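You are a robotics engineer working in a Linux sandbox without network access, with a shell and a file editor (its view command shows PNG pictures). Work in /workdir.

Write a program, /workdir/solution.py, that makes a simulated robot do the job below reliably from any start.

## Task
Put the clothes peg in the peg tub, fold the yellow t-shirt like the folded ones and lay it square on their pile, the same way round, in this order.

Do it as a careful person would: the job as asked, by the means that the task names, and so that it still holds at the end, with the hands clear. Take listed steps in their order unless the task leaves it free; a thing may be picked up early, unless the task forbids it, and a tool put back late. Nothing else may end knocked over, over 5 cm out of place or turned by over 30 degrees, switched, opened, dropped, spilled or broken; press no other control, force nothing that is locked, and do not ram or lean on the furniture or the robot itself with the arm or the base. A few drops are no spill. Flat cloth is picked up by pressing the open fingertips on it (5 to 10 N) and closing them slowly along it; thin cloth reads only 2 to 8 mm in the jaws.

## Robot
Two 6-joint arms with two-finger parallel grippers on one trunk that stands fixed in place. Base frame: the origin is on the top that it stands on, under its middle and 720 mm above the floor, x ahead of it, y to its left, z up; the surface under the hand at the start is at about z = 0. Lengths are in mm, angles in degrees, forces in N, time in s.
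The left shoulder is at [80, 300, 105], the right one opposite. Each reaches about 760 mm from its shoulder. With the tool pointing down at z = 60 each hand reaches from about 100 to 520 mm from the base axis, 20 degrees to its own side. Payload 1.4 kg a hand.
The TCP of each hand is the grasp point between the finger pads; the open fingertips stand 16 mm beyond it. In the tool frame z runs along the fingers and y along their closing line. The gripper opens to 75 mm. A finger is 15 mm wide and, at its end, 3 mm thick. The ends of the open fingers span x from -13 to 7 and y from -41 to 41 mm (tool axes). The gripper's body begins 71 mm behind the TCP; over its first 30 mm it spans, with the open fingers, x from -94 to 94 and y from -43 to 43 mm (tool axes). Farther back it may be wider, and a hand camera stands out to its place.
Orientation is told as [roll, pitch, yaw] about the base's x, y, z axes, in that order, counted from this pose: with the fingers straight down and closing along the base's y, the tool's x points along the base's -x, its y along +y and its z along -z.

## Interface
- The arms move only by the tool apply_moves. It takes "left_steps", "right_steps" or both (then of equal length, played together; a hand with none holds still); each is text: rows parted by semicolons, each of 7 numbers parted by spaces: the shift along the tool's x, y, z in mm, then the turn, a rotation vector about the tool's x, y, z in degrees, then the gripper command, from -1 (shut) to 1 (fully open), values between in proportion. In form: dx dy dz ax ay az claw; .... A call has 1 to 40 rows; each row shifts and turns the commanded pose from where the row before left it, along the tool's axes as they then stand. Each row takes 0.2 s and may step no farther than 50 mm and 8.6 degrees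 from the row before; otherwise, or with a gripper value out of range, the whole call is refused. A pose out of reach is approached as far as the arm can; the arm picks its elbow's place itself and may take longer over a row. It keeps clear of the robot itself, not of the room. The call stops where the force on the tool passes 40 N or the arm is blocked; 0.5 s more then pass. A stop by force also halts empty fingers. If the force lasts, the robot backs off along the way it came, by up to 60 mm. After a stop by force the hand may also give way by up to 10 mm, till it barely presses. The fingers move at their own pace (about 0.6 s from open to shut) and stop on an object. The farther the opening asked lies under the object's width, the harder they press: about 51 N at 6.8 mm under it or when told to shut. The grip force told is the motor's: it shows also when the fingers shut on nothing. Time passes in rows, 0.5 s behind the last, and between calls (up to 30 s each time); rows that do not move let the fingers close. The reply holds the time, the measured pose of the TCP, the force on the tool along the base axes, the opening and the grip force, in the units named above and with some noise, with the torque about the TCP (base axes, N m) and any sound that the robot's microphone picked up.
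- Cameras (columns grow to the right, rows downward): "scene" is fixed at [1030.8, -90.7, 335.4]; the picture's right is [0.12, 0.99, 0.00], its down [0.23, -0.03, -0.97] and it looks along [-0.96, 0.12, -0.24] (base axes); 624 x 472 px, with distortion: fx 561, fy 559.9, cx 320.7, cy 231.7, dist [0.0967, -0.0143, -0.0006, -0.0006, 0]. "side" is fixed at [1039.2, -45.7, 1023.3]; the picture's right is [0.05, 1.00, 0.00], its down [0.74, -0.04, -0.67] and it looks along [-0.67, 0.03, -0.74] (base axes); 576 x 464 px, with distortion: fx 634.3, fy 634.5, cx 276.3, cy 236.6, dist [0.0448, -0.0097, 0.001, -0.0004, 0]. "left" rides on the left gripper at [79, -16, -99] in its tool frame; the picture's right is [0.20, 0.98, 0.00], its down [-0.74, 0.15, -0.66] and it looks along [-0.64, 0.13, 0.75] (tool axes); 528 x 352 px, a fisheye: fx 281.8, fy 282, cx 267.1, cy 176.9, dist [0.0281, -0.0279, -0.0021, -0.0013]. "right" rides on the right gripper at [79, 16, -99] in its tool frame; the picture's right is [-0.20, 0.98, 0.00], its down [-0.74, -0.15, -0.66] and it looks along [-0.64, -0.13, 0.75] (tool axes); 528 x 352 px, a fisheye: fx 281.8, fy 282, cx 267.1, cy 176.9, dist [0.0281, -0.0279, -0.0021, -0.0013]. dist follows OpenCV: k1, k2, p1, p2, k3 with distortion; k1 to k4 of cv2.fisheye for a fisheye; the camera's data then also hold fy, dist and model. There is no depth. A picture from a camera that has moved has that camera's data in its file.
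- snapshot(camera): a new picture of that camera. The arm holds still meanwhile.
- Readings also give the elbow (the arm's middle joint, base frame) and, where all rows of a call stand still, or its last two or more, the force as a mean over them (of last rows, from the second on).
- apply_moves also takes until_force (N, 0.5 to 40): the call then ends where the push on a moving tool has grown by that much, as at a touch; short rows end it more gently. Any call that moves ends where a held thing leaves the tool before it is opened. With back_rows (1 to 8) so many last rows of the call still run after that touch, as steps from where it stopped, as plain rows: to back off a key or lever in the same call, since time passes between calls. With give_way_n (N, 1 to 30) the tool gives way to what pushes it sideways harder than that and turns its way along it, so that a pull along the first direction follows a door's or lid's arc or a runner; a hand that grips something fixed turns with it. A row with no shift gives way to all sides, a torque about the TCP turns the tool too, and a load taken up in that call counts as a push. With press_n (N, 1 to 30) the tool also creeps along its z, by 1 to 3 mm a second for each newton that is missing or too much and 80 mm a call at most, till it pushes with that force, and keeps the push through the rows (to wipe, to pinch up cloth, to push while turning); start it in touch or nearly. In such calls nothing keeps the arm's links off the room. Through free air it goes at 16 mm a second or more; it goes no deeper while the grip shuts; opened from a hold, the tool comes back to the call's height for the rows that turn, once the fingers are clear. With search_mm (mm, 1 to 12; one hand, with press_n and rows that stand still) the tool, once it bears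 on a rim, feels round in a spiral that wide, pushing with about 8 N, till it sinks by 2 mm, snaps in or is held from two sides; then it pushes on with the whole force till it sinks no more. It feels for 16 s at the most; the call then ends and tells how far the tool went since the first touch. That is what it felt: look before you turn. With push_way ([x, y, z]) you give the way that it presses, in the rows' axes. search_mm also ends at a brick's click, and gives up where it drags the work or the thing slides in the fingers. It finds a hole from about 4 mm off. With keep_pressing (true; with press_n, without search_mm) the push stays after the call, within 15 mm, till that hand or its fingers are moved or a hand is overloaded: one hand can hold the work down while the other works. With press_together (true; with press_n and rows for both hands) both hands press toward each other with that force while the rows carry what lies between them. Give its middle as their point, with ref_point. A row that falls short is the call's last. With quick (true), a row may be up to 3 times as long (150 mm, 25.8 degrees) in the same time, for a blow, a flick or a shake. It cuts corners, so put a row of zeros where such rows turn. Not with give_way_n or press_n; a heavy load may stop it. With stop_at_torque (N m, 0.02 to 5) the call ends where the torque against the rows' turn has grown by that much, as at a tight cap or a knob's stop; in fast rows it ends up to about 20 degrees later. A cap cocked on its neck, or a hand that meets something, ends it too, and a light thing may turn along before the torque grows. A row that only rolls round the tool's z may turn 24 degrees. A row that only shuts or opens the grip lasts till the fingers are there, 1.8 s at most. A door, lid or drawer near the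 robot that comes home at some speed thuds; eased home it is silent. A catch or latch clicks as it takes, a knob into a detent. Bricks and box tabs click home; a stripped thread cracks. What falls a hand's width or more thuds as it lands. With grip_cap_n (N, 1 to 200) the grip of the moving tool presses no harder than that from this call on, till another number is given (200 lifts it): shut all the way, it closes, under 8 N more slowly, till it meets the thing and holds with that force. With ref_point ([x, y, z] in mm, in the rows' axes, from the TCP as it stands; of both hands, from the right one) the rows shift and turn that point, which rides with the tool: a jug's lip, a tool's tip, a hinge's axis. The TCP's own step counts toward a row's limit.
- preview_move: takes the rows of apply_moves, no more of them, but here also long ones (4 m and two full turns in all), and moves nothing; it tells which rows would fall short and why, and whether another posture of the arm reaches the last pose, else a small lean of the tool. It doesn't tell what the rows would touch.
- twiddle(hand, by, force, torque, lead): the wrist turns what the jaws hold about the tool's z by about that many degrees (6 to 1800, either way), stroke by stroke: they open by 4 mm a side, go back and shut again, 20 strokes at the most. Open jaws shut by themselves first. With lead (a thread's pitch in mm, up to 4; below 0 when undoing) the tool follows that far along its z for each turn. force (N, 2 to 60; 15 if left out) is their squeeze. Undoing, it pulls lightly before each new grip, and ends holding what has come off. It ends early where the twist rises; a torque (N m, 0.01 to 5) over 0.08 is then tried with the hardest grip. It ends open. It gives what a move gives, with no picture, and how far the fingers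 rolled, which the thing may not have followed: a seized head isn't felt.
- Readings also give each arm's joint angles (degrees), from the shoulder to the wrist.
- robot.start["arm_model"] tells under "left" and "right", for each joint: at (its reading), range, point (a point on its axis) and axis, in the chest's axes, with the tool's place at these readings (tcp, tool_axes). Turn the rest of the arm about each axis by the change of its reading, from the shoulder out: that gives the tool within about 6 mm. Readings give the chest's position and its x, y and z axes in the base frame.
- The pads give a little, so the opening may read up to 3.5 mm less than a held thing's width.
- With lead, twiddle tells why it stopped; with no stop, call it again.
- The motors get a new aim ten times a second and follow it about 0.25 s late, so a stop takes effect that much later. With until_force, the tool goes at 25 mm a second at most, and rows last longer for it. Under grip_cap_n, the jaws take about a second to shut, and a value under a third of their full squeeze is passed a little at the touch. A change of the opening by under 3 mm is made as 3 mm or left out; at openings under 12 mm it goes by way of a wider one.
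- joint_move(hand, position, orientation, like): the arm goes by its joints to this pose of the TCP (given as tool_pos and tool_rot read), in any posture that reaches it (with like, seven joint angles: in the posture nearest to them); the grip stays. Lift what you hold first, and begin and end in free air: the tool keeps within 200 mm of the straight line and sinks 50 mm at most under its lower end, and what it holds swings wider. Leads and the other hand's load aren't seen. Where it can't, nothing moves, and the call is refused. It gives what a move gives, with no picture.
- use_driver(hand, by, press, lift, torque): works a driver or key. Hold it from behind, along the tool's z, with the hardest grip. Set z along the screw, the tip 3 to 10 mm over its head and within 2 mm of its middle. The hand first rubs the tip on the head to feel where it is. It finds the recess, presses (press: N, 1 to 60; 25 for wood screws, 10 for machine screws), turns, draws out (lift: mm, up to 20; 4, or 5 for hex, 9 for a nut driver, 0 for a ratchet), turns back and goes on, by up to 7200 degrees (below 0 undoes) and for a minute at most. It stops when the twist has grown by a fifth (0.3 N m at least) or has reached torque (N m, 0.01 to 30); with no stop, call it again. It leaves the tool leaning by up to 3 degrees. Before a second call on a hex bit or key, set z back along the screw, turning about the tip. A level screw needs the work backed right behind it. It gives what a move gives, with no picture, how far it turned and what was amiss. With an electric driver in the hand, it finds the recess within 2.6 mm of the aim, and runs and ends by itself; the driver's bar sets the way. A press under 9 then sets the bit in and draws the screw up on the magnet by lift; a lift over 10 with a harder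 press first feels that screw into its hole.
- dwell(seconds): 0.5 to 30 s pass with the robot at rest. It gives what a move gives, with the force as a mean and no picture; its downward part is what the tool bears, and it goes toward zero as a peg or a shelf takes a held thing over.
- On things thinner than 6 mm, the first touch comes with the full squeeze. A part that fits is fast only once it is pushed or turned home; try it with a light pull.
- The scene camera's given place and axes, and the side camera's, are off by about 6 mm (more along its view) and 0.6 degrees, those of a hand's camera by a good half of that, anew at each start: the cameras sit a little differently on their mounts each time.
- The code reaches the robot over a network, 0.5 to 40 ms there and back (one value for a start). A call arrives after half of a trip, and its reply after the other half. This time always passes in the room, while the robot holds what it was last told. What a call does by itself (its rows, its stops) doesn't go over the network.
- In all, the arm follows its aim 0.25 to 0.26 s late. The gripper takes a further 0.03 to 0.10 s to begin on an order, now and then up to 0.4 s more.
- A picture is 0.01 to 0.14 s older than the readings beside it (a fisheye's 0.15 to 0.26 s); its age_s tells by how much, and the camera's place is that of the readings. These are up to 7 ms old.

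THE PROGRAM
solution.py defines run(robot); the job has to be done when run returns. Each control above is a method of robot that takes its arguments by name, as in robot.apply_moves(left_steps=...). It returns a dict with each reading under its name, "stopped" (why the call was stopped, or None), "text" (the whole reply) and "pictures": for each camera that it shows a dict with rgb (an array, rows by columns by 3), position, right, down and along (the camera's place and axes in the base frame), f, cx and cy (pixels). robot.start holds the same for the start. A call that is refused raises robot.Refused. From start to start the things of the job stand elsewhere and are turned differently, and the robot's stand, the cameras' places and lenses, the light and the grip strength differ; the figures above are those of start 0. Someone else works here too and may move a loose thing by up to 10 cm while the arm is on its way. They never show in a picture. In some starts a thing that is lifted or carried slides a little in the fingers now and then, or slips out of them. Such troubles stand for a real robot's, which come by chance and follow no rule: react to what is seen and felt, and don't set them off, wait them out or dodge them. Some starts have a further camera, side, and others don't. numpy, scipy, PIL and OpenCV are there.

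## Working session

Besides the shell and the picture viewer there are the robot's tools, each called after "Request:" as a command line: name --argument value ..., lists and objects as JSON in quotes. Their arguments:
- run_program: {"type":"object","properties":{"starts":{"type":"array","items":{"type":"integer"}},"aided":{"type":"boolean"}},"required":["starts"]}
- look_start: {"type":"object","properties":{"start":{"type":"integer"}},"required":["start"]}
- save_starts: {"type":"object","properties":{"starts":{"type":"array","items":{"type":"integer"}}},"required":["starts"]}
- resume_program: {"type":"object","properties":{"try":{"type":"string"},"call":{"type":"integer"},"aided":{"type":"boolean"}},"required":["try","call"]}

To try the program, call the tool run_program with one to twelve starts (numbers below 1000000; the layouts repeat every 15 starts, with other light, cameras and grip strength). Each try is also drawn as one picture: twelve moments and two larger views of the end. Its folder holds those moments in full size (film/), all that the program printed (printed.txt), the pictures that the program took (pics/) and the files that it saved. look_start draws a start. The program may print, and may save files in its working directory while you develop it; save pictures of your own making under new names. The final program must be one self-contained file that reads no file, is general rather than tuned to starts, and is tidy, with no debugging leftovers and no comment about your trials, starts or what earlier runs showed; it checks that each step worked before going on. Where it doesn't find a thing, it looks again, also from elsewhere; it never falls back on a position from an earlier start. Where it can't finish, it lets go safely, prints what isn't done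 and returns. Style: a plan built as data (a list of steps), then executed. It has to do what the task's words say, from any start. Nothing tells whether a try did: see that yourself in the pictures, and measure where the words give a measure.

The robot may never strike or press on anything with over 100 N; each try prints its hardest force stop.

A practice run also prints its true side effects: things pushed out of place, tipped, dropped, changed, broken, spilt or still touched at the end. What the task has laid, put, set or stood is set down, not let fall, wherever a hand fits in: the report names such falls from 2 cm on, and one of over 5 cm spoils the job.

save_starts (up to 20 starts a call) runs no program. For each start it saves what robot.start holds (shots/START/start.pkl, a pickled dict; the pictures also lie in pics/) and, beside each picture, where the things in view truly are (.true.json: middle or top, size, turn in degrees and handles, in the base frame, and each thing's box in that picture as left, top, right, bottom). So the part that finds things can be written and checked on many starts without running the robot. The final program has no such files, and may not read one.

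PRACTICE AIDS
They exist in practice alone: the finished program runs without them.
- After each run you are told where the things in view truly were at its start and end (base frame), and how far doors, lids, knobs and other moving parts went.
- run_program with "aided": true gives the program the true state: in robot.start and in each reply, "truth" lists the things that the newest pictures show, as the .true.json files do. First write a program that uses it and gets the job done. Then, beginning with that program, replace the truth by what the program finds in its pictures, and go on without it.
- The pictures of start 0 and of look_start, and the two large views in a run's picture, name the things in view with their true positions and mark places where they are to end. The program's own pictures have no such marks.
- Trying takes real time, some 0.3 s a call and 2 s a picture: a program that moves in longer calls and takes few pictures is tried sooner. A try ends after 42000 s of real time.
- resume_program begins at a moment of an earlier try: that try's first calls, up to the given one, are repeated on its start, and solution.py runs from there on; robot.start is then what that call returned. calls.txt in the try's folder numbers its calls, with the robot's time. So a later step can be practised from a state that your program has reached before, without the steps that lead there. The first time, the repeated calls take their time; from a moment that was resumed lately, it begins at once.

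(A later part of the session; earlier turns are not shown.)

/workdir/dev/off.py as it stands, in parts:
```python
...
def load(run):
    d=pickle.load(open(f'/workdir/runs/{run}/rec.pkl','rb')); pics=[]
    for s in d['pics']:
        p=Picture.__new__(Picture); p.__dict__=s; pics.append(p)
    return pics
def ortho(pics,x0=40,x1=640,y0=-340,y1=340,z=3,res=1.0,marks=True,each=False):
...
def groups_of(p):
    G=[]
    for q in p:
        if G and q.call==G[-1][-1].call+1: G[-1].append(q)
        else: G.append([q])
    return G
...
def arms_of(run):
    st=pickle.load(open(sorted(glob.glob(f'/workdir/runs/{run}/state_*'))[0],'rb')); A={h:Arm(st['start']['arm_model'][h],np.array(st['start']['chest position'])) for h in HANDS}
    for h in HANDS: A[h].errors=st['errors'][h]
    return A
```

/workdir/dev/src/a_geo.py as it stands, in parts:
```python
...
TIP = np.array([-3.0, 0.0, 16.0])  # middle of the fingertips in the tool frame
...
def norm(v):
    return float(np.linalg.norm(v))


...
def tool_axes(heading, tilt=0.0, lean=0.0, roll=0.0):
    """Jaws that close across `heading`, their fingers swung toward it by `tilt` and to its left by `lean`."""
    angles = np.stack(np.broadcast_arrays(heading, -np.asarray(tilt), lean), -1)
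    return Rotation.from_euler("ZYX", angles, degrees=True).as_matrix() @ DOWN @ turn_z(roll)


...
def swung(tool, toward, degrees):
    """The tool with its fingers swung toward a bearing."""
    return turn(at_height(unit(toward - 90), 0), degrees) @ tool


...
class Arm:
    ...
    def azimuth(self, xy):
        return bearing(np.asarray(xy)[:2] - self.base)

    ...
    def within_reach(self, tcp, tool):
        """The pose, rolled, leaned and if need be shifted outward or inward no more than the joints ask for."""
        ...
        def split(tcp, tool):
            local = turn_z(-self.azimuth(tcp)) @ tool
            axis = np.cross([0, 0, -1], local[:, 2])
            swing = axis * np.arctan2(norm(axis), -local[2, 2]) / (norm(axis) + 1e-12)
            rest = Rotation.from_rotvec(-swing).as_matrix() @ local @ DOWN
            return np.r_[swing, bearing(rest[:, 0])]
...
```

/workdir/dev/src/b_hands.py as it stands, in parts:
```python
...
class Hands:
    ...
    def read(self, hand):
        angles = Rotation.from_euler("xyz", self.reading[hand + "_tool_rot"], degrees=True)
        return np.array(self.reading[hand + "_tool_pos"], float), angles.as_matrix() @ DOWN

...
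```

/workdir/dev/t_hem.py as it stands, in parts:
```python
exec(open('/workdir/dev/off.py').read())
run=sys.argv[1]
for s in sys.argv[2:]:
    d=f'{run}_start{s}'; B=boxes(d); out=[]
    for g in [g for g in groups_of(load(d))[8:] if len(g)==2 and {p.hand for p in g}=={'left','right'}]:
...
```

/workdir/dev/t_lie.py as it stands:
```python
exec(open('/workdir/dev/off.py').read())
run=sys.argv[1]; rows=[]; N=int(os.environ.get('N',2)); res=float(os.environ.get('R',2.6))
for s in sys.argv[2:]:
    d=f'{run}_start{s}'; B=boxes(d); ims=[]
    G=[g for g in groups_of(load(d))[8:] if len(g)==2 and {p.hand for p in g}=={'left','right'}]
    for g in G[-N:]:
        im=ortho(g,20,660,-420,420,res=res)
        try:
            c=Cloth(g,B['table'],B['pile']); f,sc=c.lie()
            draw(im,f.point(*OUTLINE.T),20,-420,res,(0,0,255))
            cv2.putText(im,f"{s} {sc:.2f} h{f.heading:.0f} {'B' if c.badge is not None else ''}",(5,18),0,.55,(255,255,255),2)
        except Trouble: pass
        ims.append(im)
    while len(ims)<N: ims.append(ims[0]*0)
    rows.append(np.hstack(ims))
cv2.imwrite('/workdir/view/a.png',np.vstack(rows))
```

```bash
cd /workdir; sed -n '/== spread/,$p' runs/040_start60/log.txt | head -14 | cut -c1-230; echo; grep -n -B4 -A3 'passed its limit' runs/040_start66/log.txt | cut -c1-330 | head -24; for s in 60 61 62 64 66 67 69 70 72 74; do echo "-- $s"; grep -E '^(fit|RECOVER)|take_both_ends  \|r|take_up' runs/040_start$s/log.txt | cut -c1-100 | sed -E 's/^\[[^]]*\] (take_[a-z_]*).*/\1/' | tr '\n' '|' | cut -c1-900; echo; done
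```

```text
== spread_shirt
[67 152s 85+2.9] overlook  |l [336,197,336] h97 t63 lv-37 F[-1,-2,-1] op75.0 |r [334,-200,340] h-100 t64 lv37 F[3,-3,4] op74.4 T [[351,266,6],[332,216,2],[285,267,1],[324,91,7],[266,191,2]]
fit [403,227] 167 0.28 face 1 [0.9 0.3 0.  0.  0.  0. ] hem None
[70 155s 87+2.0] take_both_ends  |r [261,-488,396] h-41 t62 lv4 F[0,2,-8] op74.4
[71 156s 89+1.6] nip  |l [329,102,79]e[-2,-2,2] h-0 t3 lv3 F[3,-2,3] op51.9
[72 158s 90+0.7] nip  |l [330,104,43]e[0,0,3] h-0 t3 lv3 F[1,-2,3] op51.9
[73 168s 90+1.0] nip  |l [330,104,17]e[0,0,0] h-1 t3 lv3 F[-5,4,0] op51.9
[74 188s 92+1.7] nip  |l [330,124,0]e[0,-4,2] h-0 t3 lv3 F[2,-2,9] op2.4
[75 236s 97+5.0] take_both_ends  |l [309,289,224]e[-1,-1,2] h-27 t29 lv12 F[3,-2,5] op2.4
[76 252s 99+1.7] view  |r [300,-144,244] h-100 t33 lv6 F[0,0,2] op74.4 T [[360,68,11],[345,-81,2],[305,-76,1],[302,292,230],[307,118,35]]
[78 267s 100+1.6] nip  |r [262,-73,78]e[-2,0,1] h-26 t4 lv4 F[1,2,3] op42.5
[79 274s 102+1.0] nip  |r [263,-74,38]e[-1,0,-1] h-25 t4 lv4 F[6,4,0] op42.5
[80 281s 102+0.7] nip  |r [264,-74,19]e[0,0,2] h-26 t4 lv4 F[-2,-2,1] op42.5
[81 298s 104+1.7] nip  |r [272,-60,1]e[0,-4,3] h-25 t3 lv3 F[0,-3,7] op3.3

127-fit [86,3] -1 0.47 face 1 [1.  0.5 0.4 0.2 0.8 0.2] hem ('[509,-48]', -193, 340)
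128-[167 1726s 205+2.2] nip  |l [522,125,77]e[2,2,-2] h-29 t20 lv-4 F[6,-1,3] op40.0 |r [470,-210,79]e[0,1,1] h33 t8 lv3 F[11,2,3] op40.0
129-[168 1727s 206+0.8] nip  |l [522,124,43]e[2,1,1] h-29 t20 lv-4 F[5,-1,1] op40.0 |r [471,-212,50]e[1,-2,10] h33 t7 lv4 F[-10,-1,0] op39.8
130-[169 1728s 206+0.7] nip  |l [520,123,20]e[0,1,1] h-29 t20 lv-4 F[3,-2,2] op40.0 |r [471,-210,49]e[1,0,32] h33 t8 lv3 F[-4,0,16] op39.8
131:[170 1750s 208+1.4] nip stopped in row 5 (right hand): the force on the tool passed its limit at 106 N (the readings are from after the stop); the commanded pose is now the measured one stopped in row 5 (right hand): the force on the tool passed its limit at 106 N (the readings are from after the stop); the commanded pose is
132:RECOVER a move was cut short (stopped in row 5 (right hand): the force on the tool passed its limit at 106 N (the readings are from after the stop); the commanded pose is now the measured one)
133-[171 1779s 209+1.5] recover  |l [517,120,125]e[0,-3,-5] h-29 t19 lv-3 F[-12,4,-6] op44.7
134-[172 1806s 211+1.6] recover  |r [478,-198,123]e[4,-1,-7] h34 t15 lv2 F[11,3,3] op44.9
135-[173 1808s 213+1.9] overlook  |l [339,187,327] h94 t62 lv-37 F[0,1,1] op74.6 |r [335,-196,328] h-96 t60 lv38 F[1,-1,1] op74.8 T [[556,120,-16],[486,-210,2],[186,-225,20],[226,238,2],[106,8,2]]
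136-fit [86,5] -2 0.49 face 1 [1.  0.5 0.4 0.2 0.8 0.2] hem ('[509,-51]', -191, 348)
137-[176 1812s 215+2.2] nip  |l [518,123,74]e[2,1,-5] h-27 t20 lv-4 F[12,-3,3] op39.6 |r [471,-214,74]e[-3,4,-4] h35 t9 lv4 F[8,0,2] op39.8
138-[177 1812s 216+0.8] nip  |l [516,123,38]e[0,1,-4] h-27 t20 lv-4 F[9,-3,1] op39.6 |r [474,-215,50]e[0,3,9] h35 t9 lv4 F[6,0,6] op39.6
139-[178 1813s 216+0.7] nip  |l [516,123,20]e[0,1,2] h-27 t21 lv-4 F[1,0,1] op39.6 |r [474,-216,48]e[0,2,30] h35 t10 lv4 F[2,2,17] op39.4
140:[179 1833s 218+1.4] nip stopped in row 5 (right hand): the force on the tool passed its limit at 147 N (the readings are from after the stop); the commanded pose is now the measured one stopped in row 5 (right hand): the force on the tool passed its limit at 147 N (the readings are from after the stop); the commanded pose is
141:RECOVER a move was cut short (stopped in row 5 (right hand): the force on the tool passed its limit at 147 N (the readings are from after the stop); the commanded pose is now the measured one)
142-[180 1852s 219+1.5] recover  |l [516,121,127]e[2,1,-3] h-27 t20 lv-3 F[-12,4,-6] op45.3
143-[181 1868s 221+1.8] recover  |r [482,-209,127]e[3,0,-3] h35 t16 lv1 F[12,2,4] op45.3
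144-[182 1870s 223+1.9] overlook  heard: thud, thud |l [339,188,328] h94 t62 lv-37 F[0,1,0] op75.0 |r [331,-195,337] h-97 t61 lv39 F[3,-2,3] op75.0 T [[555,123,-20],[487,-206,2],[185,-225,20],[228,238,1],[106,9,3]]
-- 60
fit [403,227] 167 0.28 face 1 [0.9 0.3 0.  0.  0.  0. ] hem None|take_both_ends|fit [169,26] -15 0.27 face 1 [0.  0.9 0.  0.1 0.2 0.3] hem ('[439,-2]', -186, 342)|take_up|fit [563,85] 171 0.33 face -1 [0.8 0.1 0.  0.2 0.9 0. ] hem ('[185,56]', -1, 332)|take_both_ends|RECOVER the t-shirt isn't to be seen|fit [419,128] 172 0.26 face 1 [0.3 0.7 0.  0.1 0.  0.2] hem ('[258,182]', 0, 300)|RECOVER the left hand caught no cloth|fit [420,129] 175 0.25 face 1 [0.3 0.6 0.  0.1 0.  0.2] hem ('[251,158]', 12, 299)|RECOVER the left hand caught no cloth|fit [280,55] 31 0.24 face 1 [1.  0.1 0.1 0.  0.4 0. ] hem None|take_both_ends|RECOVER the t-shirt isn't to be seen|fit [397,42] 163 0.28 face 1 [0.  0.9 0.  0.  0.  0.8] hem None|take_both_ends|RECOVER the t-shirt isn't to be seen|fit [217,150] 7 0.31 face 1 [0.8 0.6 0.  0.  0.1 0. ] hem None|

-- 61
fit [379,184] 160 0.26 face 1 [0.9 0.3 0.  0.  0.  0. ] hem None|take_both_ends|fit [328,65] -174 0.18 face -1 [0.3 0.6 0.  0.  0.5 0.2] hem ('[273,-90]', -213, 285)|take_up|fit [480,47] 171 0.38 face -1 [0.9 0.2 0.  0.1 0.7 0.1] hem ('[164,55]', -8, 361)|take_both_ends|RECOVER the t-shirt isn't to be seen|fit [317,25] 45 0.25 face 1 [0.8 0.  0.1 0.  0.6 0. ] hem None|take_both_ends|fit [159,-36] 0 0.23 face -1 [0.7 0.6 0.  0.  0.3 0. ] hem None|take_both_ends|fit [139,104] -3 0.37 face 1 [0.9 0.8 0.  0.  0.2 0.4] hem None|take_up|fit [381,27] -147 0.33 face 1 [0.  0.7 0.4 0.  0.1 0.6] hem None|take_both_ends|RECOVER a move was cut short (out of reach)|fit [195,182] -21 0.12 face -1 [0.3 1.  0.  0.  0.  0.4] hem ('[400,38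]', -174, 318)|

-- 62
fit [395,236] 166 0.27 face 1 [0.9 0.3 0.  0.  0.  0. ] hem None|take_both_ends|fit [178,10] -14 0.27 face 1 [0.  0.9 0.  0.1 0.2 0.4] hem ('[431,-5]', -184, 339)|take_up|fit [520,48] 172 0.33 face -1 [0.9 0.1 0.  0.1 0.6 0. ] hem ('[181,34]', 4, 349)|take_both_ends|RECOVER the t-shirt isn't to be seen|fit [273,112] 19 0.3 face 1 [0.9 0.6 0.1 0.  0.2 0. ] hem None|RECOVER the left hand caught no cloth|fit [271,116] 18 0.29 face 1 [0.9 0.5 0.1 0.  0.1 0. ] hem None|take_both_ends|RECOVER the left hand caught no cloth|fit [267,119] 18 0.3 face 1 [0.9 0.5 0.1 0.  0.1 0. ] hem None|take_both_ends|RECOVER the left hand caught no cloth|fit [269,116] 18 0.3 face 1 [0.9 0.5 0.  0.  0.1 0. ] hem None|take_both_ends|RECOVER the t-shirt isn't to be seen|fit [364,71] 162 0.31 face 1 [0.  0.8 0.  0.  0.  0.6] hem ('[272,193]', 9, 306)|

-- 64
fit [410,211] 169 0.28 face 1 [0.9 0.4 0.  0.  0.  0. ] hem None|take_both_ends|fit [156,41] -14 0.3 face 1 [0.  1.  0.  0.1 0.2 0.3] hem ('[461,20]', -186, 338)|take_up|RECOVER the left hand holds no cloth|fit [252,-23] -3 0.2 face 1 [0.  1.  0.  0.  0.  0.2] hem None|take_both_ends|RECOVER the t-shirt isn't to be seen|fit [412,110] 163 0.28 face 1 [0.1 0.6 0.  0.1 0.  0.5] hem None|take_both_ends|RECOVER the left hand caught no cloth|fit [404,112] 164 0.27 face 1 [0.1 0.5 0.  0.1 0.  0.5] hem None|take_both_ends|RECOVER the left hand caught no cloth|fit [403,110] 164 0.27 face 1 [0.  0.5 0.  0.1 0.  0.5] hem ('[374,219]', -180, 294)|RECOVER the left hand caught no cloth|fit [277,369] -28 0.27 face 1 [0.  0.9 0.  0.  0.  0.5] hem None|take_both_ends|RECOVER the t-shirt isn't to be seen|fit [412,248] -163 0.25 face 1 [0.5 0.4 0.  0.  0.  0. ] hem None|

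-- 66
fit [387,174] 141 0.27 face 1 [0.9 0.3 0.  0.  0.  0. ] hem None|take_both_ends|fit [199,35] -22 0.24 face 1 [0.  1.  0.  0.  0.3 0.2] hem ('[417,17]', -184, 343)|take_up|fit [517,80] 177 0.39 face -1 [1.  0.2 0.  0.1 0.8 0. ] hem ('[179,54]', 1, 344)|take_both_ends|RECOVER the t-shirt isn't to be seen|fit [407,126] 171 0.23 face 1 [0.1 0.8 0.  0.  0.  0. ] hem None|take_both_ends|fit [352,-76] 147 0.43 face -1 [0.9 0.9 0.  0.1 0.1 0.9] hem None|take_up|fit [86,3] -1 0.47 face 1 [1.  0.5 0.4 0.2 0.8 0.2] hem ('[509,-48]', -193, 340)|RECOVER a move was cut short (stopped in row 5 (right hand): the force on the tool passed its limit |fit [86,5] -2 0.49 face 1 [1.  0.5 0.4 0.2 0.8 0.2] hem ('[509,-51]', -191, 348)|RECOVER a move was cut short (stopped in row 5 (right hand): the force on the tool passed its limit |fit [84,4] -3 0.48 face 1 [1.  0.3 0.5 0.3 0.8 0.2] hem ('[511,-48]', -190, 34

-- 67
fit [303,-74] 151 0.25 face 1 [0.8 0.2 0.  0.  0.  0. ] hem None|take_both_ends|fit [163,-106] 11 0.28 face 1 [0.9 0.1 0.1 0.  0.3 0.2] hem ('[439,-113]', -183, 338)|take_up|fit [173,-120] 1 0.3 face -1 [0.7 0.7 0.1 0.1 0.2 0.1] hem None|take_both_ends|fit [303,85] -139 0.36 face 1 [0.9 0.3 0.1 0.  0.7 0. ] hem None|take_both_ends|RECOVER the t-shirt isn't to be seen|fit [299,49] 40 0.29 face 1 [0.8 0.3 0.  0.  0.2 0. ] hem None|take_both_ends|RECOVER the t-shirt isn't to be seen|fit [411,228] -180 0.2 face 1 [0.8 0.  0.  0.  0.  0. ] hem None|take_both_ends|RECOVER the left hand caught no cloth|fit [221,122] 44 0.21 face 1 [0.3 0.4 0.  0.  0.  0. ] hem None|take_both_ends|RECOVER the t-shirt isn't to be seen|fit [231,36] 22 0.26 face 1 [0.9 0.1 0.  0.  0.2 0. ] hem None|

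-- 69
fit [312,170] 174 0.27 face 1 [0.9 0.3 0.  0.  0.  0. ] hem None|take_both_ends|fit [177,42] 12 0.28 face 1 [1.  0.1 0.  0.  0.2 0.2] hem ('[454,14]', -186, 330)|take_up|fit [533,27] 165 0.32 face -1 [0.9 0.2 0.  0.1 0.4 0. ] hem ('[188,37]', 1, 334)|take_both_ends|RECOVER the t-shirt isn't to be seen|fit [419,120] 173 0.28 face 1 [0.4 0.9 0.  0.  0.  0.1] hem None|take_both_ends|RECOVER the t-shirt isn't to be seen|fit [245,139] 6 0.33 face 1 [0.6 0.9 0.  0.  0.  0.2] hem None|RECOVER the left hand caught no cloth|fit [247,141] 8 0.31 face 1 [0.6 1.  0.  0.  0.  0.2] hem None|take_up|RECOVER the left hand holds no cloth|fit [404,-229] 76 0.28 face 1 [0.6 0.9 0.  0.  0.  0. ] hem None|RECOVER the right hand caught no cloth|fit [463,-59] -71 0.23 face -1 [0.2 0.8 0.  0.  0.  0. ] hem None|

-- 70
fit [319,210] 171 0.26 face 1 [0.9 0.2 0.  0.  0.  0. ] hem None|take_both_ends|fit [339,47] 176 0.29 face 1 [0.6 0.4 0.  0.  0.6 0.1] hem ('[309,5]', -191, 337)|take_up|fit [130,-71] 8 0.2 face -1 [0.2 0.5 0.  0.  0.4 0. ] hem ('[153,21]', -4, 359)|take_both_ends|RECOVER the t-shirt isn't to be seen|fit [295,0] 33 0.3 face 1 [0.6 0.  0.  0.  0.9 0. ] hem ('[393,140]', -179, 280)|take_up|fit [296,-46] 165 0.22 face -1 [0.5 0.2 0.  0.  0.1 0.4] hem None|take_both_ends|RECOVER the left hand caught no cloth|fit [296,-48] 169 0.21 face -1 [0.5 0.3 0.  0.  0.1 0.3] hem None|take_both_ends|RECOVER the t-shirt isn't to be seen|fit [270,3] 33 0.3 face 1 [0.9 0.1 0.  0.  0.7 0. ] hem None|take_both_ends|RECOVER a move was cut short (stopped in row 3 (right hand): the held thing left the tool; the comma|fit [225,57] -1 0.26 face 1 [1.  0.1 0.  0.  0.4 0. ] hem None|

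-- 72
fit [361,180] 175 0.28 face 1 [0.9 0.3 0.  0.  0.  0. ] hem None|take_both_ends|fit [305,-156] 80 0.28 face 1 [0.1 0.8 0.6 0.1 0.  0. ] hem ('[473,26]', -182, 332)|take_up|RECOVER a move was cut short (stopped in row 9 (left hand): the held thing left the tool; the comman|fit [570,-139] 121 0.25 face 1 [0.8 0.  0.  0.  0.6 0. ] hem None|take_both_ends|RECOVER the t-shirt isn't to be seen|fit [384,24] 160 0.31 face 1 [0.  0.9 0.  0.  0.  0.8] hem None|take_both_ends|fit [328,37] -179 0.29 face 1 [0.3 0.4 0.  0.  0.5 0.3] hem None|take_both_ends|fit [312,-109] 146 0.36 face 1 [0.3 1.  0.  0.  0.  0.7] hem None|take_both_ends|fit [427,103] -161 0.37 face 1 [1.  0.9 0.1 0.  0.1 0.5] hem None|take_up|fit [106,122] -18 0.34 face -1 [0.7 0.1 0.7 0.9 0.  0.6] hem ('[527,-17]', -187, 349)|

-- 74
fit [297,-116] 149 0.27 face 1 [0.9 0.2 0.  0.  0.  0. ] hem None|take_both_ends|fit [143,-174] 18 0.35 face 1 [0.9 0.1 0.  0.  0.4 0.4] hem ('[395,-207]', -186, 348)|take_up|RECOVER a move was cut short (stopped in row 3 (left hand): the held thing left the tool; the comman|fit [280,-350] 95 0.31 face 1 [0.8 0.6 0.  0.4 0.  0. ] hem None|RECOVER a move was cut short (out of reach)|fit [277,-352] 96 0.3 face 1 [0.8 0.6 0.  0.4 0.  0. ] hem None|RECOVER a move was cut short (out of reach)|fit [151,-169] 19 0.3 face 1 [0.9 0.  0.  0.  0.4 0.3] hem None|take_both_ends|fit [238,-21] -141 0.36 face 1 [0.9 0.1 0.1 0.  0.7 0. ] hem ('[101,-160]', 2, 380)|RECOVER a move was cut short (out of reach)|fit [238,-22] -141 0.36 face 1 [0.9 0.1 0.1 0.  0.7 0. ] hem ('[102,-156]', 2, 372)|RECOVER a move was cut short (out of reach)|fit [239,-23] -141 0.37 face 1 [0.9 0.1 0.1 0.  0.7 0. ] hem ('[101,-159
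```

```bash
cd /workdir; N=8 R=4.2 python3 dev/t_lie.py 040 60 61 62 66 67 69 70 72 74
```

```text
(no output)
```

View /workdir/view/a.png

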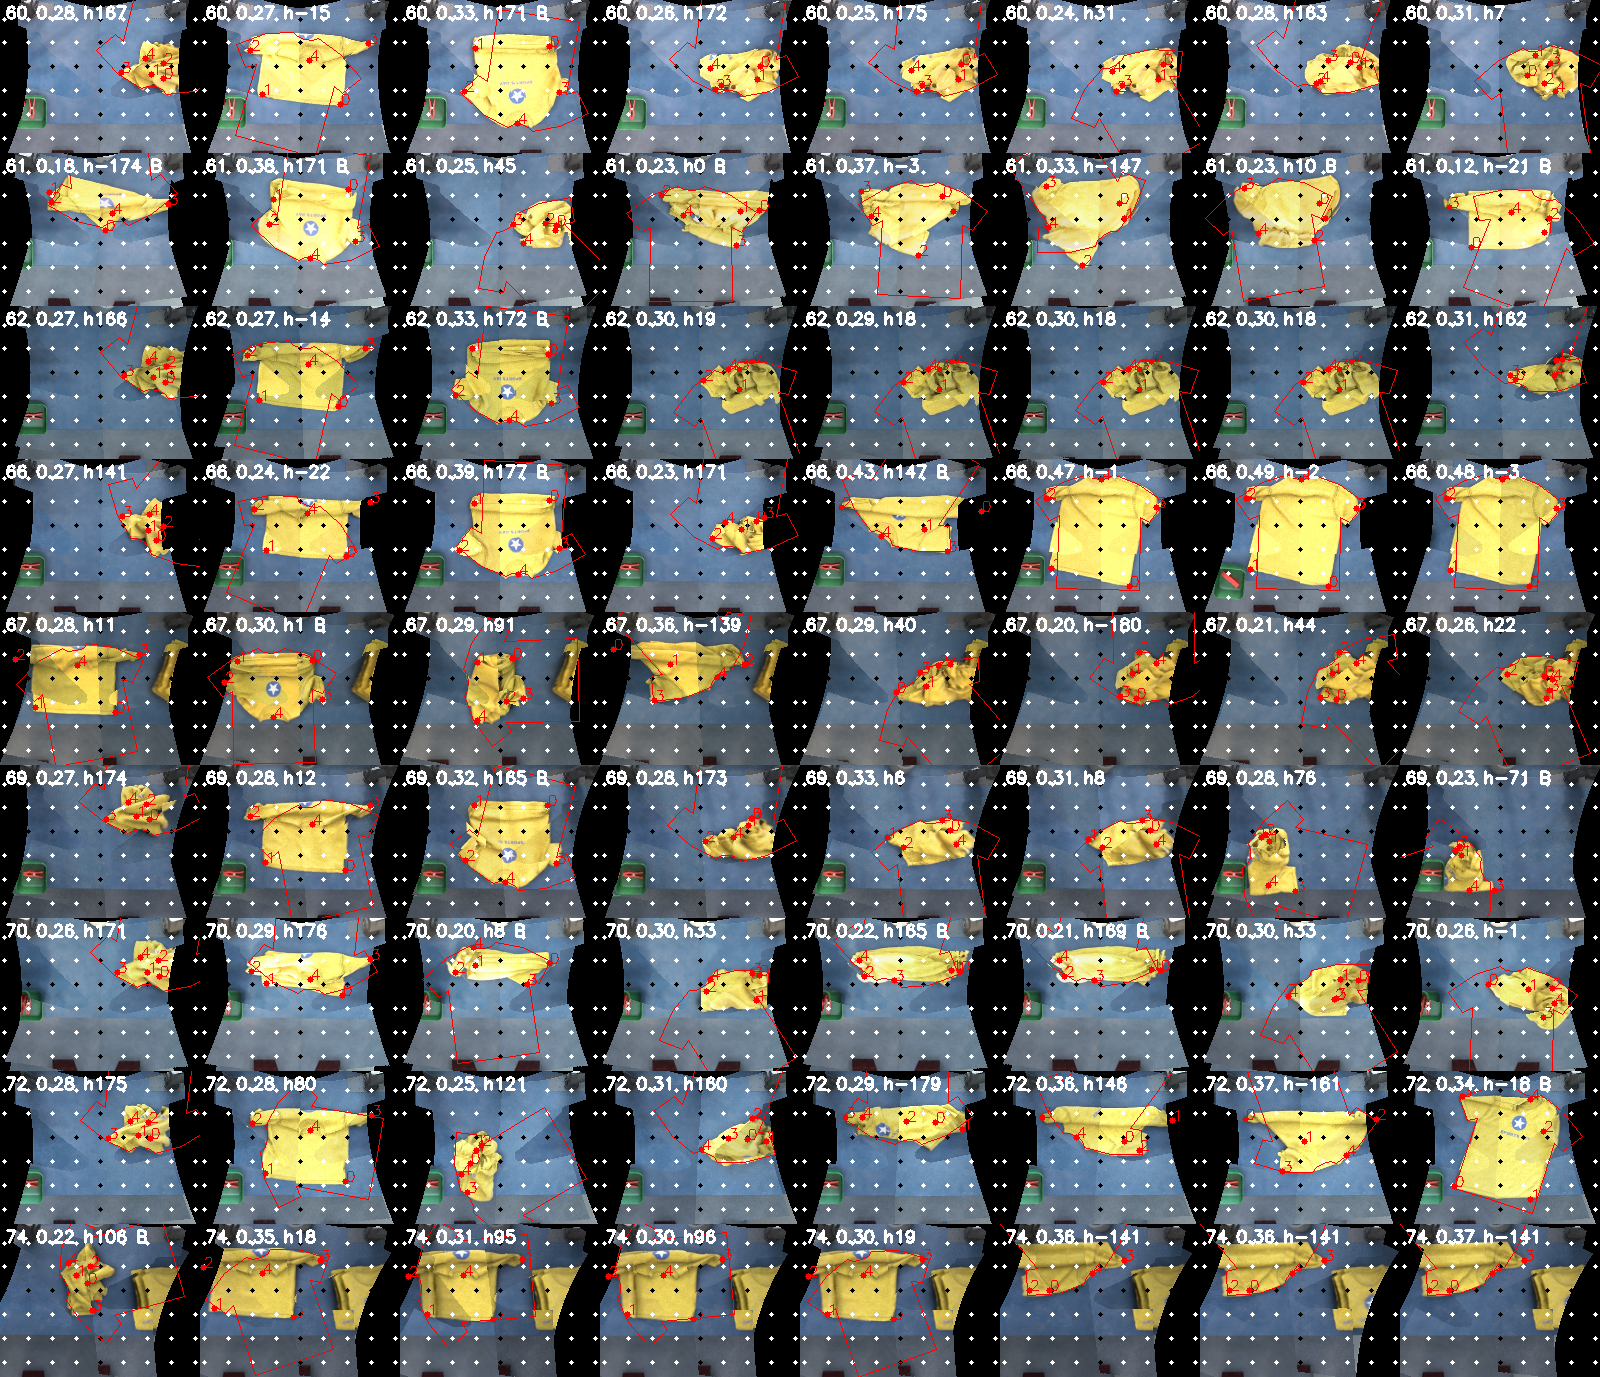

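```bash
cd /workdir; cat > dev/pick.py <<'E'
# pick.py run start:index ... : orthos of the index-th overlook ; env X window, R res, C columns
exec(open('/workdir/dev/off.py').read())
run=sys.argv[1]; ims=[]; res=float(os.environ.get('R',1.4)); C=int(os.environ.get('C',3))
X=[int(v) for v in os.environ.get('X','30,600,-300,340').split(',')]
for a in sys.argv[2:]:
    s,*ks=a.split(':'); d=f'{run}_start{s}'; P=load(d)
    G=[g for g in groups_of(P)[int(os.environ.get('SKIP',8)):] if len(g)==2 and {p.hand for p in g}=={'left','right'}]
    for k in ks:
        if not -len(G)<=int(k)<len(G): continue
        im=ortho(G[int(k)],*X,res=res,z=float(os.environ.get('Z',3))); cv2.putText(im,f'{s}:{k}',(5,18),0,.6,(255,255,255),2); ims.append(im)
while len(ims)%C: ims.append(ims[0]*0)
cv2.imwrite('/workdir/view/a.png',np.vstack([np.hstack(ims[i:i+C]) for i in range(0,len(ims),C)]))
E
python3 dev/pick.py 040 60:2 61:3 62:2 66:2 67:2 69:2; python3 - <<'E'
import glob,cv2,numpy as np
ims=[]
for s in (60,62,66,69):
    F=[f for f in sorted(glob.glob(f'/workdir/runs/040_start{s}/pics/*side.png')) if '/000_' not in f] or [f for f in sorted(glob.glob(f'/workdir/runs/040_start{s}/pics/*scene.png')) if '/000_' not in f]
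    ims.append(cv2.resize(cv2.imread(F[2]),(343,275),interpolation=cv2.INTER_AREA))
a=cv2.imread('/workdir/view/a.png'); r=np.hstack(ims); r=cv2.resize(r,(a.shape[1],275)); cv2.imwrite('/workdir/view/a.png',np.vstack([a,r]))
E
grep -h -B3 'RECOVER.*\(left the tool\|holds no\)' runs/040_start{64,72,74}/log.txt | cut -c1-300 | head -14;  grep -h -B2 'RECOVER.*out of reach' runs/040_start{74,61}/log.txt | cut -c1-330 | head -8
```

```text
[94 426s 113+1.8] nip  |l [463,179,2]e[2,5,2] h-51 t11 lv-4 F[4,0,6] op1.3 |r [433,-137,-1]e[3,-6,0] h40 t5 lv4 F[7,1,8] op3.4
[95 441s 114+1.1] take_up  |l [465,181,107]e[2,2,-3] h-50 t10 lv6 F[-1,2,-2] op0.0 |r [435,-136,107]e[2,1,-3] h39 t10 lv-3 F[-6,-4,-4] op3.0
[96 467s 116+2.2] draw_on  |l [553,199,522]e[-2,0,6] h-51 t85 lv82 F[-5,1,-8] op0.0 |r [559,-102,511]e[4,7,-5] h38 t85 lv-73 F[-4,-2,-7] op3.0
RECOVER the left hand holds no cloth
--
[95 417s 113+2.3] nip  |l [465,182,0]e[1,5,1] h-48 t10 lv-3 F[3,0,5] op1.6 |r [456,-131,6]e[5,-7,6] h44 t11 lv3 F[4,0,9] op3.2
[96 430s 114+1.1] take_up  |l [467,181,110]e[2,-1,0] h-47 t11 lv5 F[-11,4,-4] op1.6 |r [455,-130,105]e[-1,1,-5] h43 t10 lv-3 F[-7,-3,-5] op2.8
[97 465s 117+3.0] draw_on stopped in row 9 (left hand): the held thing left the tool; the commanded pose is now the measured one stopped in row 9 (left hand): the held thing left the tool; the commanded pose is now the measured one |l [551,198,515]e[-4,2,-1] h-50 t84 lv81 F[0,-1,0] op0.0 |r [554,-10
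RECOVER a move was cut short (stopped in row 9 (left hand): the held thing left the tool; the commanded pose is now the measured one)
--
[102 530s 119+0.8] nip  |l [409,-37,22]e[0,0,3] h-52 t21 lv-4 F[2,-1,2] op40.1 |r [376,-378,17]e[1,-1,1] h39 t4 lv4 F[4,0,2] op39.5
[103 559s 121+2.2] nip  |l [402,-46,3]e[7,2,2] h-52 t20 lv-3 F[2,0,10] op1.3 |r [365,-366,-1]e[1,-3,1] h40 t4 lv4 F[3,-2,8] op1.7
[104 579s 123+1.5] take_up stopped in row 3 (left hand): the held thing left the tool; the commanded pose is now the measured one stopped in row 3 (left hand): the held thing left the tool; the commanded pose is now the measured one |l [397,-44,67]e[-5,2,-43] h-51 t18 lv-0 F[0,0,0] op0.0 |r [363,-36
RECOVER a move was cut short (stopped in row 3 (left hand): the held thing left the tool; the commanded pose is now the measured one)
[112 626s 133+4.0] nip  right hand out of reach, approached as far as the arm can: row 3 (row 3: the arm would meet the robot's body; short by 27.0 mm and 8.0 degrees) |r [147,-258,103]e[5,10,26] h72 t12 lv-9 F[0,0,2] op52.1
[116 628s 136+2.9] nip  right hand out of reach, approached as far as the arm can: row 1 (row 1: the arm would meet the robot's body; short by 34.0 mm and 5.0 degrees) |r [148,-259,103]e[6,9,63] h72 t12 lv-10 F[1,0,0] op52.1
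RECOVER a move was cut short (out of reach)
--
[123 636s 144+4.0] nip  right hand out of reach, approached as far as the arm can: row 1 (row 1: the arm would meet the robot's body; short by 36.0 mm and 14.0 degrees) |r [151,-272,113]e[9,-1,36] h72 t16 lv-14 F[-2,1,2] op52.1
[127 638s 147+3.0] nip  right hand out of reach, approached as far as the arm can: row 1 (row 1: the arm would meet the robot's body; short by 36.0 mm and 7.0 degrees) |r [151,-272,113]e[9,-1,73] h72 t16 lv-14 F[0,0,0] op52.1
RECOVER a move was cut short (out of reach)
--
```

View /workdir/view/a.png

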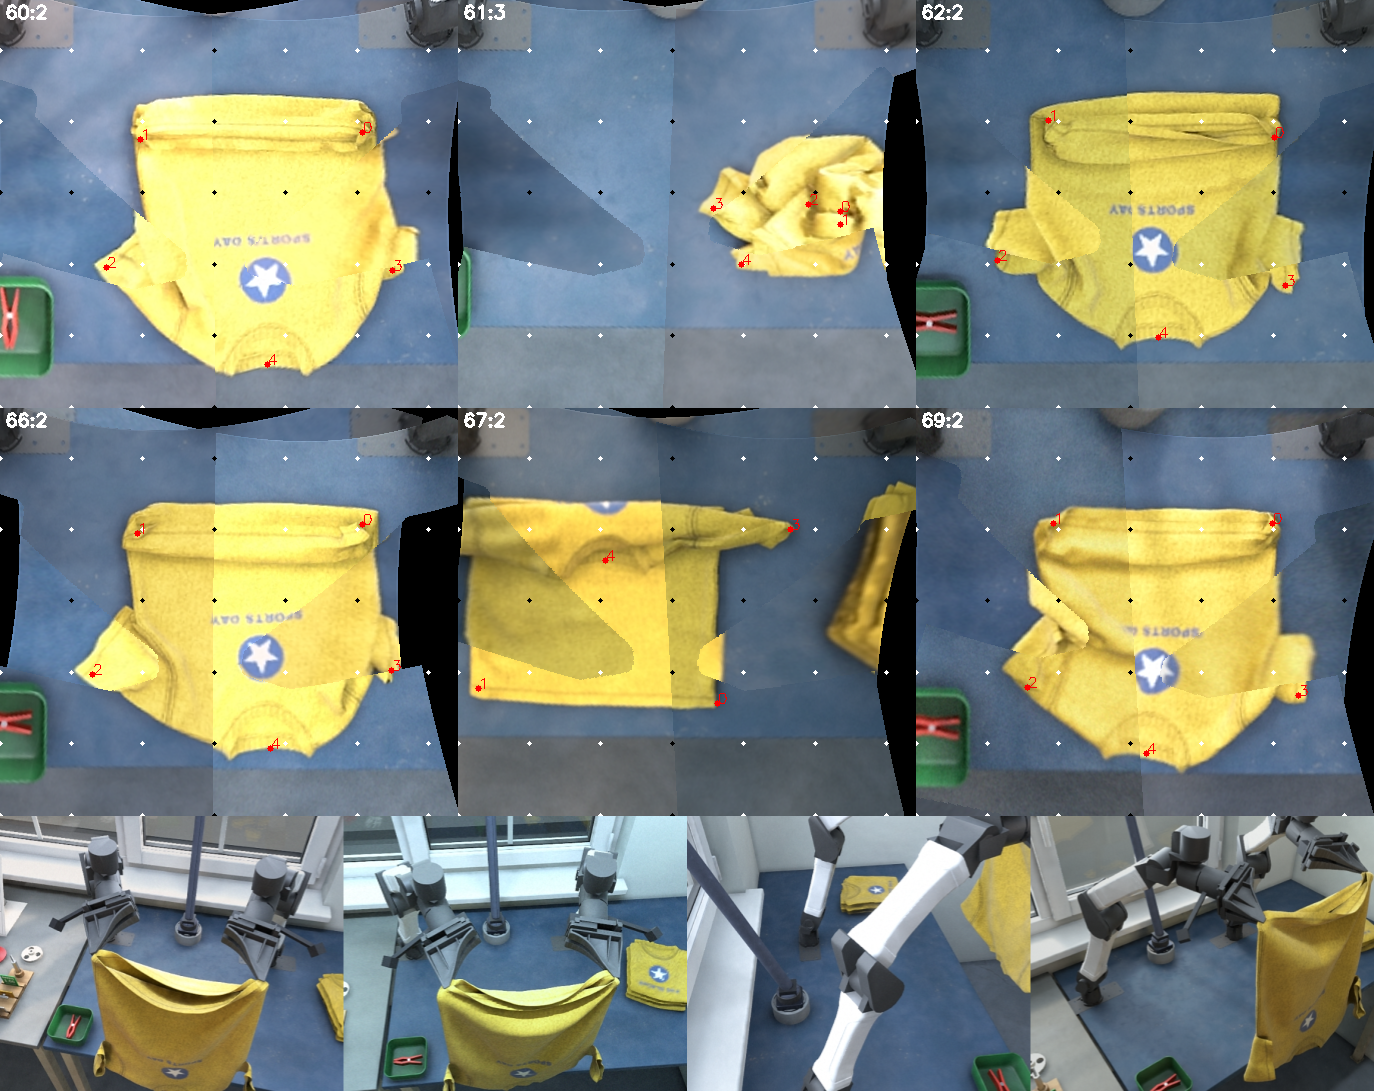

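```bash
cd /workdir; cat > dev/t1.py <<'E'
exec(open('/workdir/dev/off.py').read())
A=arms_of('040_start60')
for h,ys,zs in (('left',(140,180,220,260),(200,290,380)),('right',(-160,-220,-280),(380,465,540))):
    a=A[h]
    for z in zs:
        row=[]
        for y in ys:
            for x in range(100,400,10):
                sw=np.interp(z,[40,220,400,480,600],[0,28,62,80,95]); T=swung(tool_axes(15),a.azimuth((x,y)),sw); tip=np.array([x,y,z],float)
                tcp,T2=a.within_reach(tip-T@TIP,T)
                if norm(tcp-(tip-T@TIP))<1: row.append(f'y{y}:x{x} t{np.degrees(np.arccos(-T2[2,2])):.0f}'); break
        print(h,z,row)
E
python3 dev/t1.py; sed -n '/== spread/,$p' runs/039_start52/log.txt | grep -E 'lay_by_diag|tauten|overlook' | cut -c1-260 | sed -n '8,16p'
python3 - <<'E'
import glob,cv2,numpy as np
ims=[]
for r in ('039_start52','038_start51'):
    F=[f for f in sorted(glob.glob(f'/workdir/runs/{r}/pics/*side.png')) if '/000_' not in f] or [f for f in sorted(glob.glob(f'/workdir/runs/{r}/pics/*scene.png')) if '/000_' not in f]
    row=[cv2.resize(cv2.imread(f),(343,275),interpolation=cv2.INTER_AREA) for f in F[:4]]
    while len(row)<4: row.append(np.zeros((275,343,3),np.uint8))
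    ims.append(np.hstack(row))
cv2.imwrite('/workdir/view/a.png',np.vstack(ims))
E
```

```text
left 200 ['y140:x100 t25', 'y180:x170 t23', 'y220:x200 t21', 'y260:x210 t69']
left 290 ['y140:x160 t39', 'y180:x210 t39', 'y220:x220 t87', 'y260:x220 t71']
left 380 ['y140:x180 t56', 'y180:x220 t56', 'y220:x220 t78', 'y260:x210 t140']
right 380 ['y-160:x180 t58', 'y-220:x220 t56', 'y-280:x220 t70']
right 465 ['y-160:x180 t77', 'y-220:x220 t75', 'y-280:x190 t157']
right 540 ['y-160:x180 t89', 'y-220:x230 t88', 'y-280:x160 t169']
[94 417s 108+0.8] tauten  |l [318,177,421]e[-2,-10,1] h-16 t67 lv-23 F[-2,-4,-4] op2.9 |r [321,-395,416]e[1,9,-4] h-10 t66 lv-18 F[2,4,6] op2.2 T [[281,-153,255],[321,-389,427],[304,-208,84],[308,173,417],[297,52,199]]
[95 423s 108+0.8] tauten  |l [317,187,422]e[-3,-15,2] h-15 t67 lv-21 F[1,-6,4] op2.9 |r [322,-404,415]e[2,14,-5] h-11 t65 lv-20 F[-3,1,-8] op2.2 T [[292,-154,266],[322,-398,426],[298,-209,95],[307,183,418],[296,51,210]]
[96 444s 110+2.1] lay_by_diagonal  |l [180,25,292]e[0,0,2] h24 t41 lv-41 F[0,0,1] op2.9 |r [379,-398,461]e[-1,3,-4] h-5 t76 lv-40 F[0,-1,0] op2.2
[98 474s 113+2.7] lay_by_diagonal  |l [432,136,24]e[2,-5,2] h25 t1 lv-1 F[-10,3,-2] op2.9 |r [480,-291,171]e[2,-3,1] h23 t20 lv-8 F[-8,-2,-6] op2.2
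[100 495s 115+2.0] lay_by_diagonal  |l [453,145,124]e[1,-1,0] h25 t7 lv-6 F[-2,1,-2] op40.0 |r [430,-261,74]e[2,-2,4] h25 t5 lv-2 F[0,0,1] op40.3
[103 504s 118+2.0] overlook  |l [328,162,332] h88 t62 lv-38 F[2,1,1] op75.0 |r [360,-228,330] h-105 t60 lv31 F[0,-1,2] op75.0 T [[450,-245,6],[411,-219,17],[360,-361,5],[433,138,4],[295,-85,2]]
[112 564s 128+0.9] tauten  |l [509,133,473]e[0,-4,-7] h-56 t79 lv71 F[6,-4,9] op2.2 |r [511,-211,472]e[3,3,-8] h72 t79 lv-77 F[0,1,0] op2.2 T [[558,113,56],[518,-213,70],[503,-269,443],[491,185,393],[460,-11,429]]
[113 570s 129+0.7] tauten  |l [509,141,473]e[1,-4,-7] h-57 t79 lv72 F[2,-1,0] op2.2 |r [511,-217,473]e[3,5,-7] h76 t79 lv-78 F[3,1,4] op2.2 T [[583,102,61],[555,-208,75],[502,-274,443],[489,194,395],[464,-10,441]]
[114 576s 130+0.8] tauten  |l [509,146,472]e[0,-6,-8] h-59 t79 lv72 F[3,-3,5] op2.2 |r [511,-223,473]e[3,6,-7] h79 t79 lv-78 F[4,3,5] op2.2 T [[574,95,61],[558,-200,76],[502,-278,441],[492,201,393],[462,-11,454]]
```

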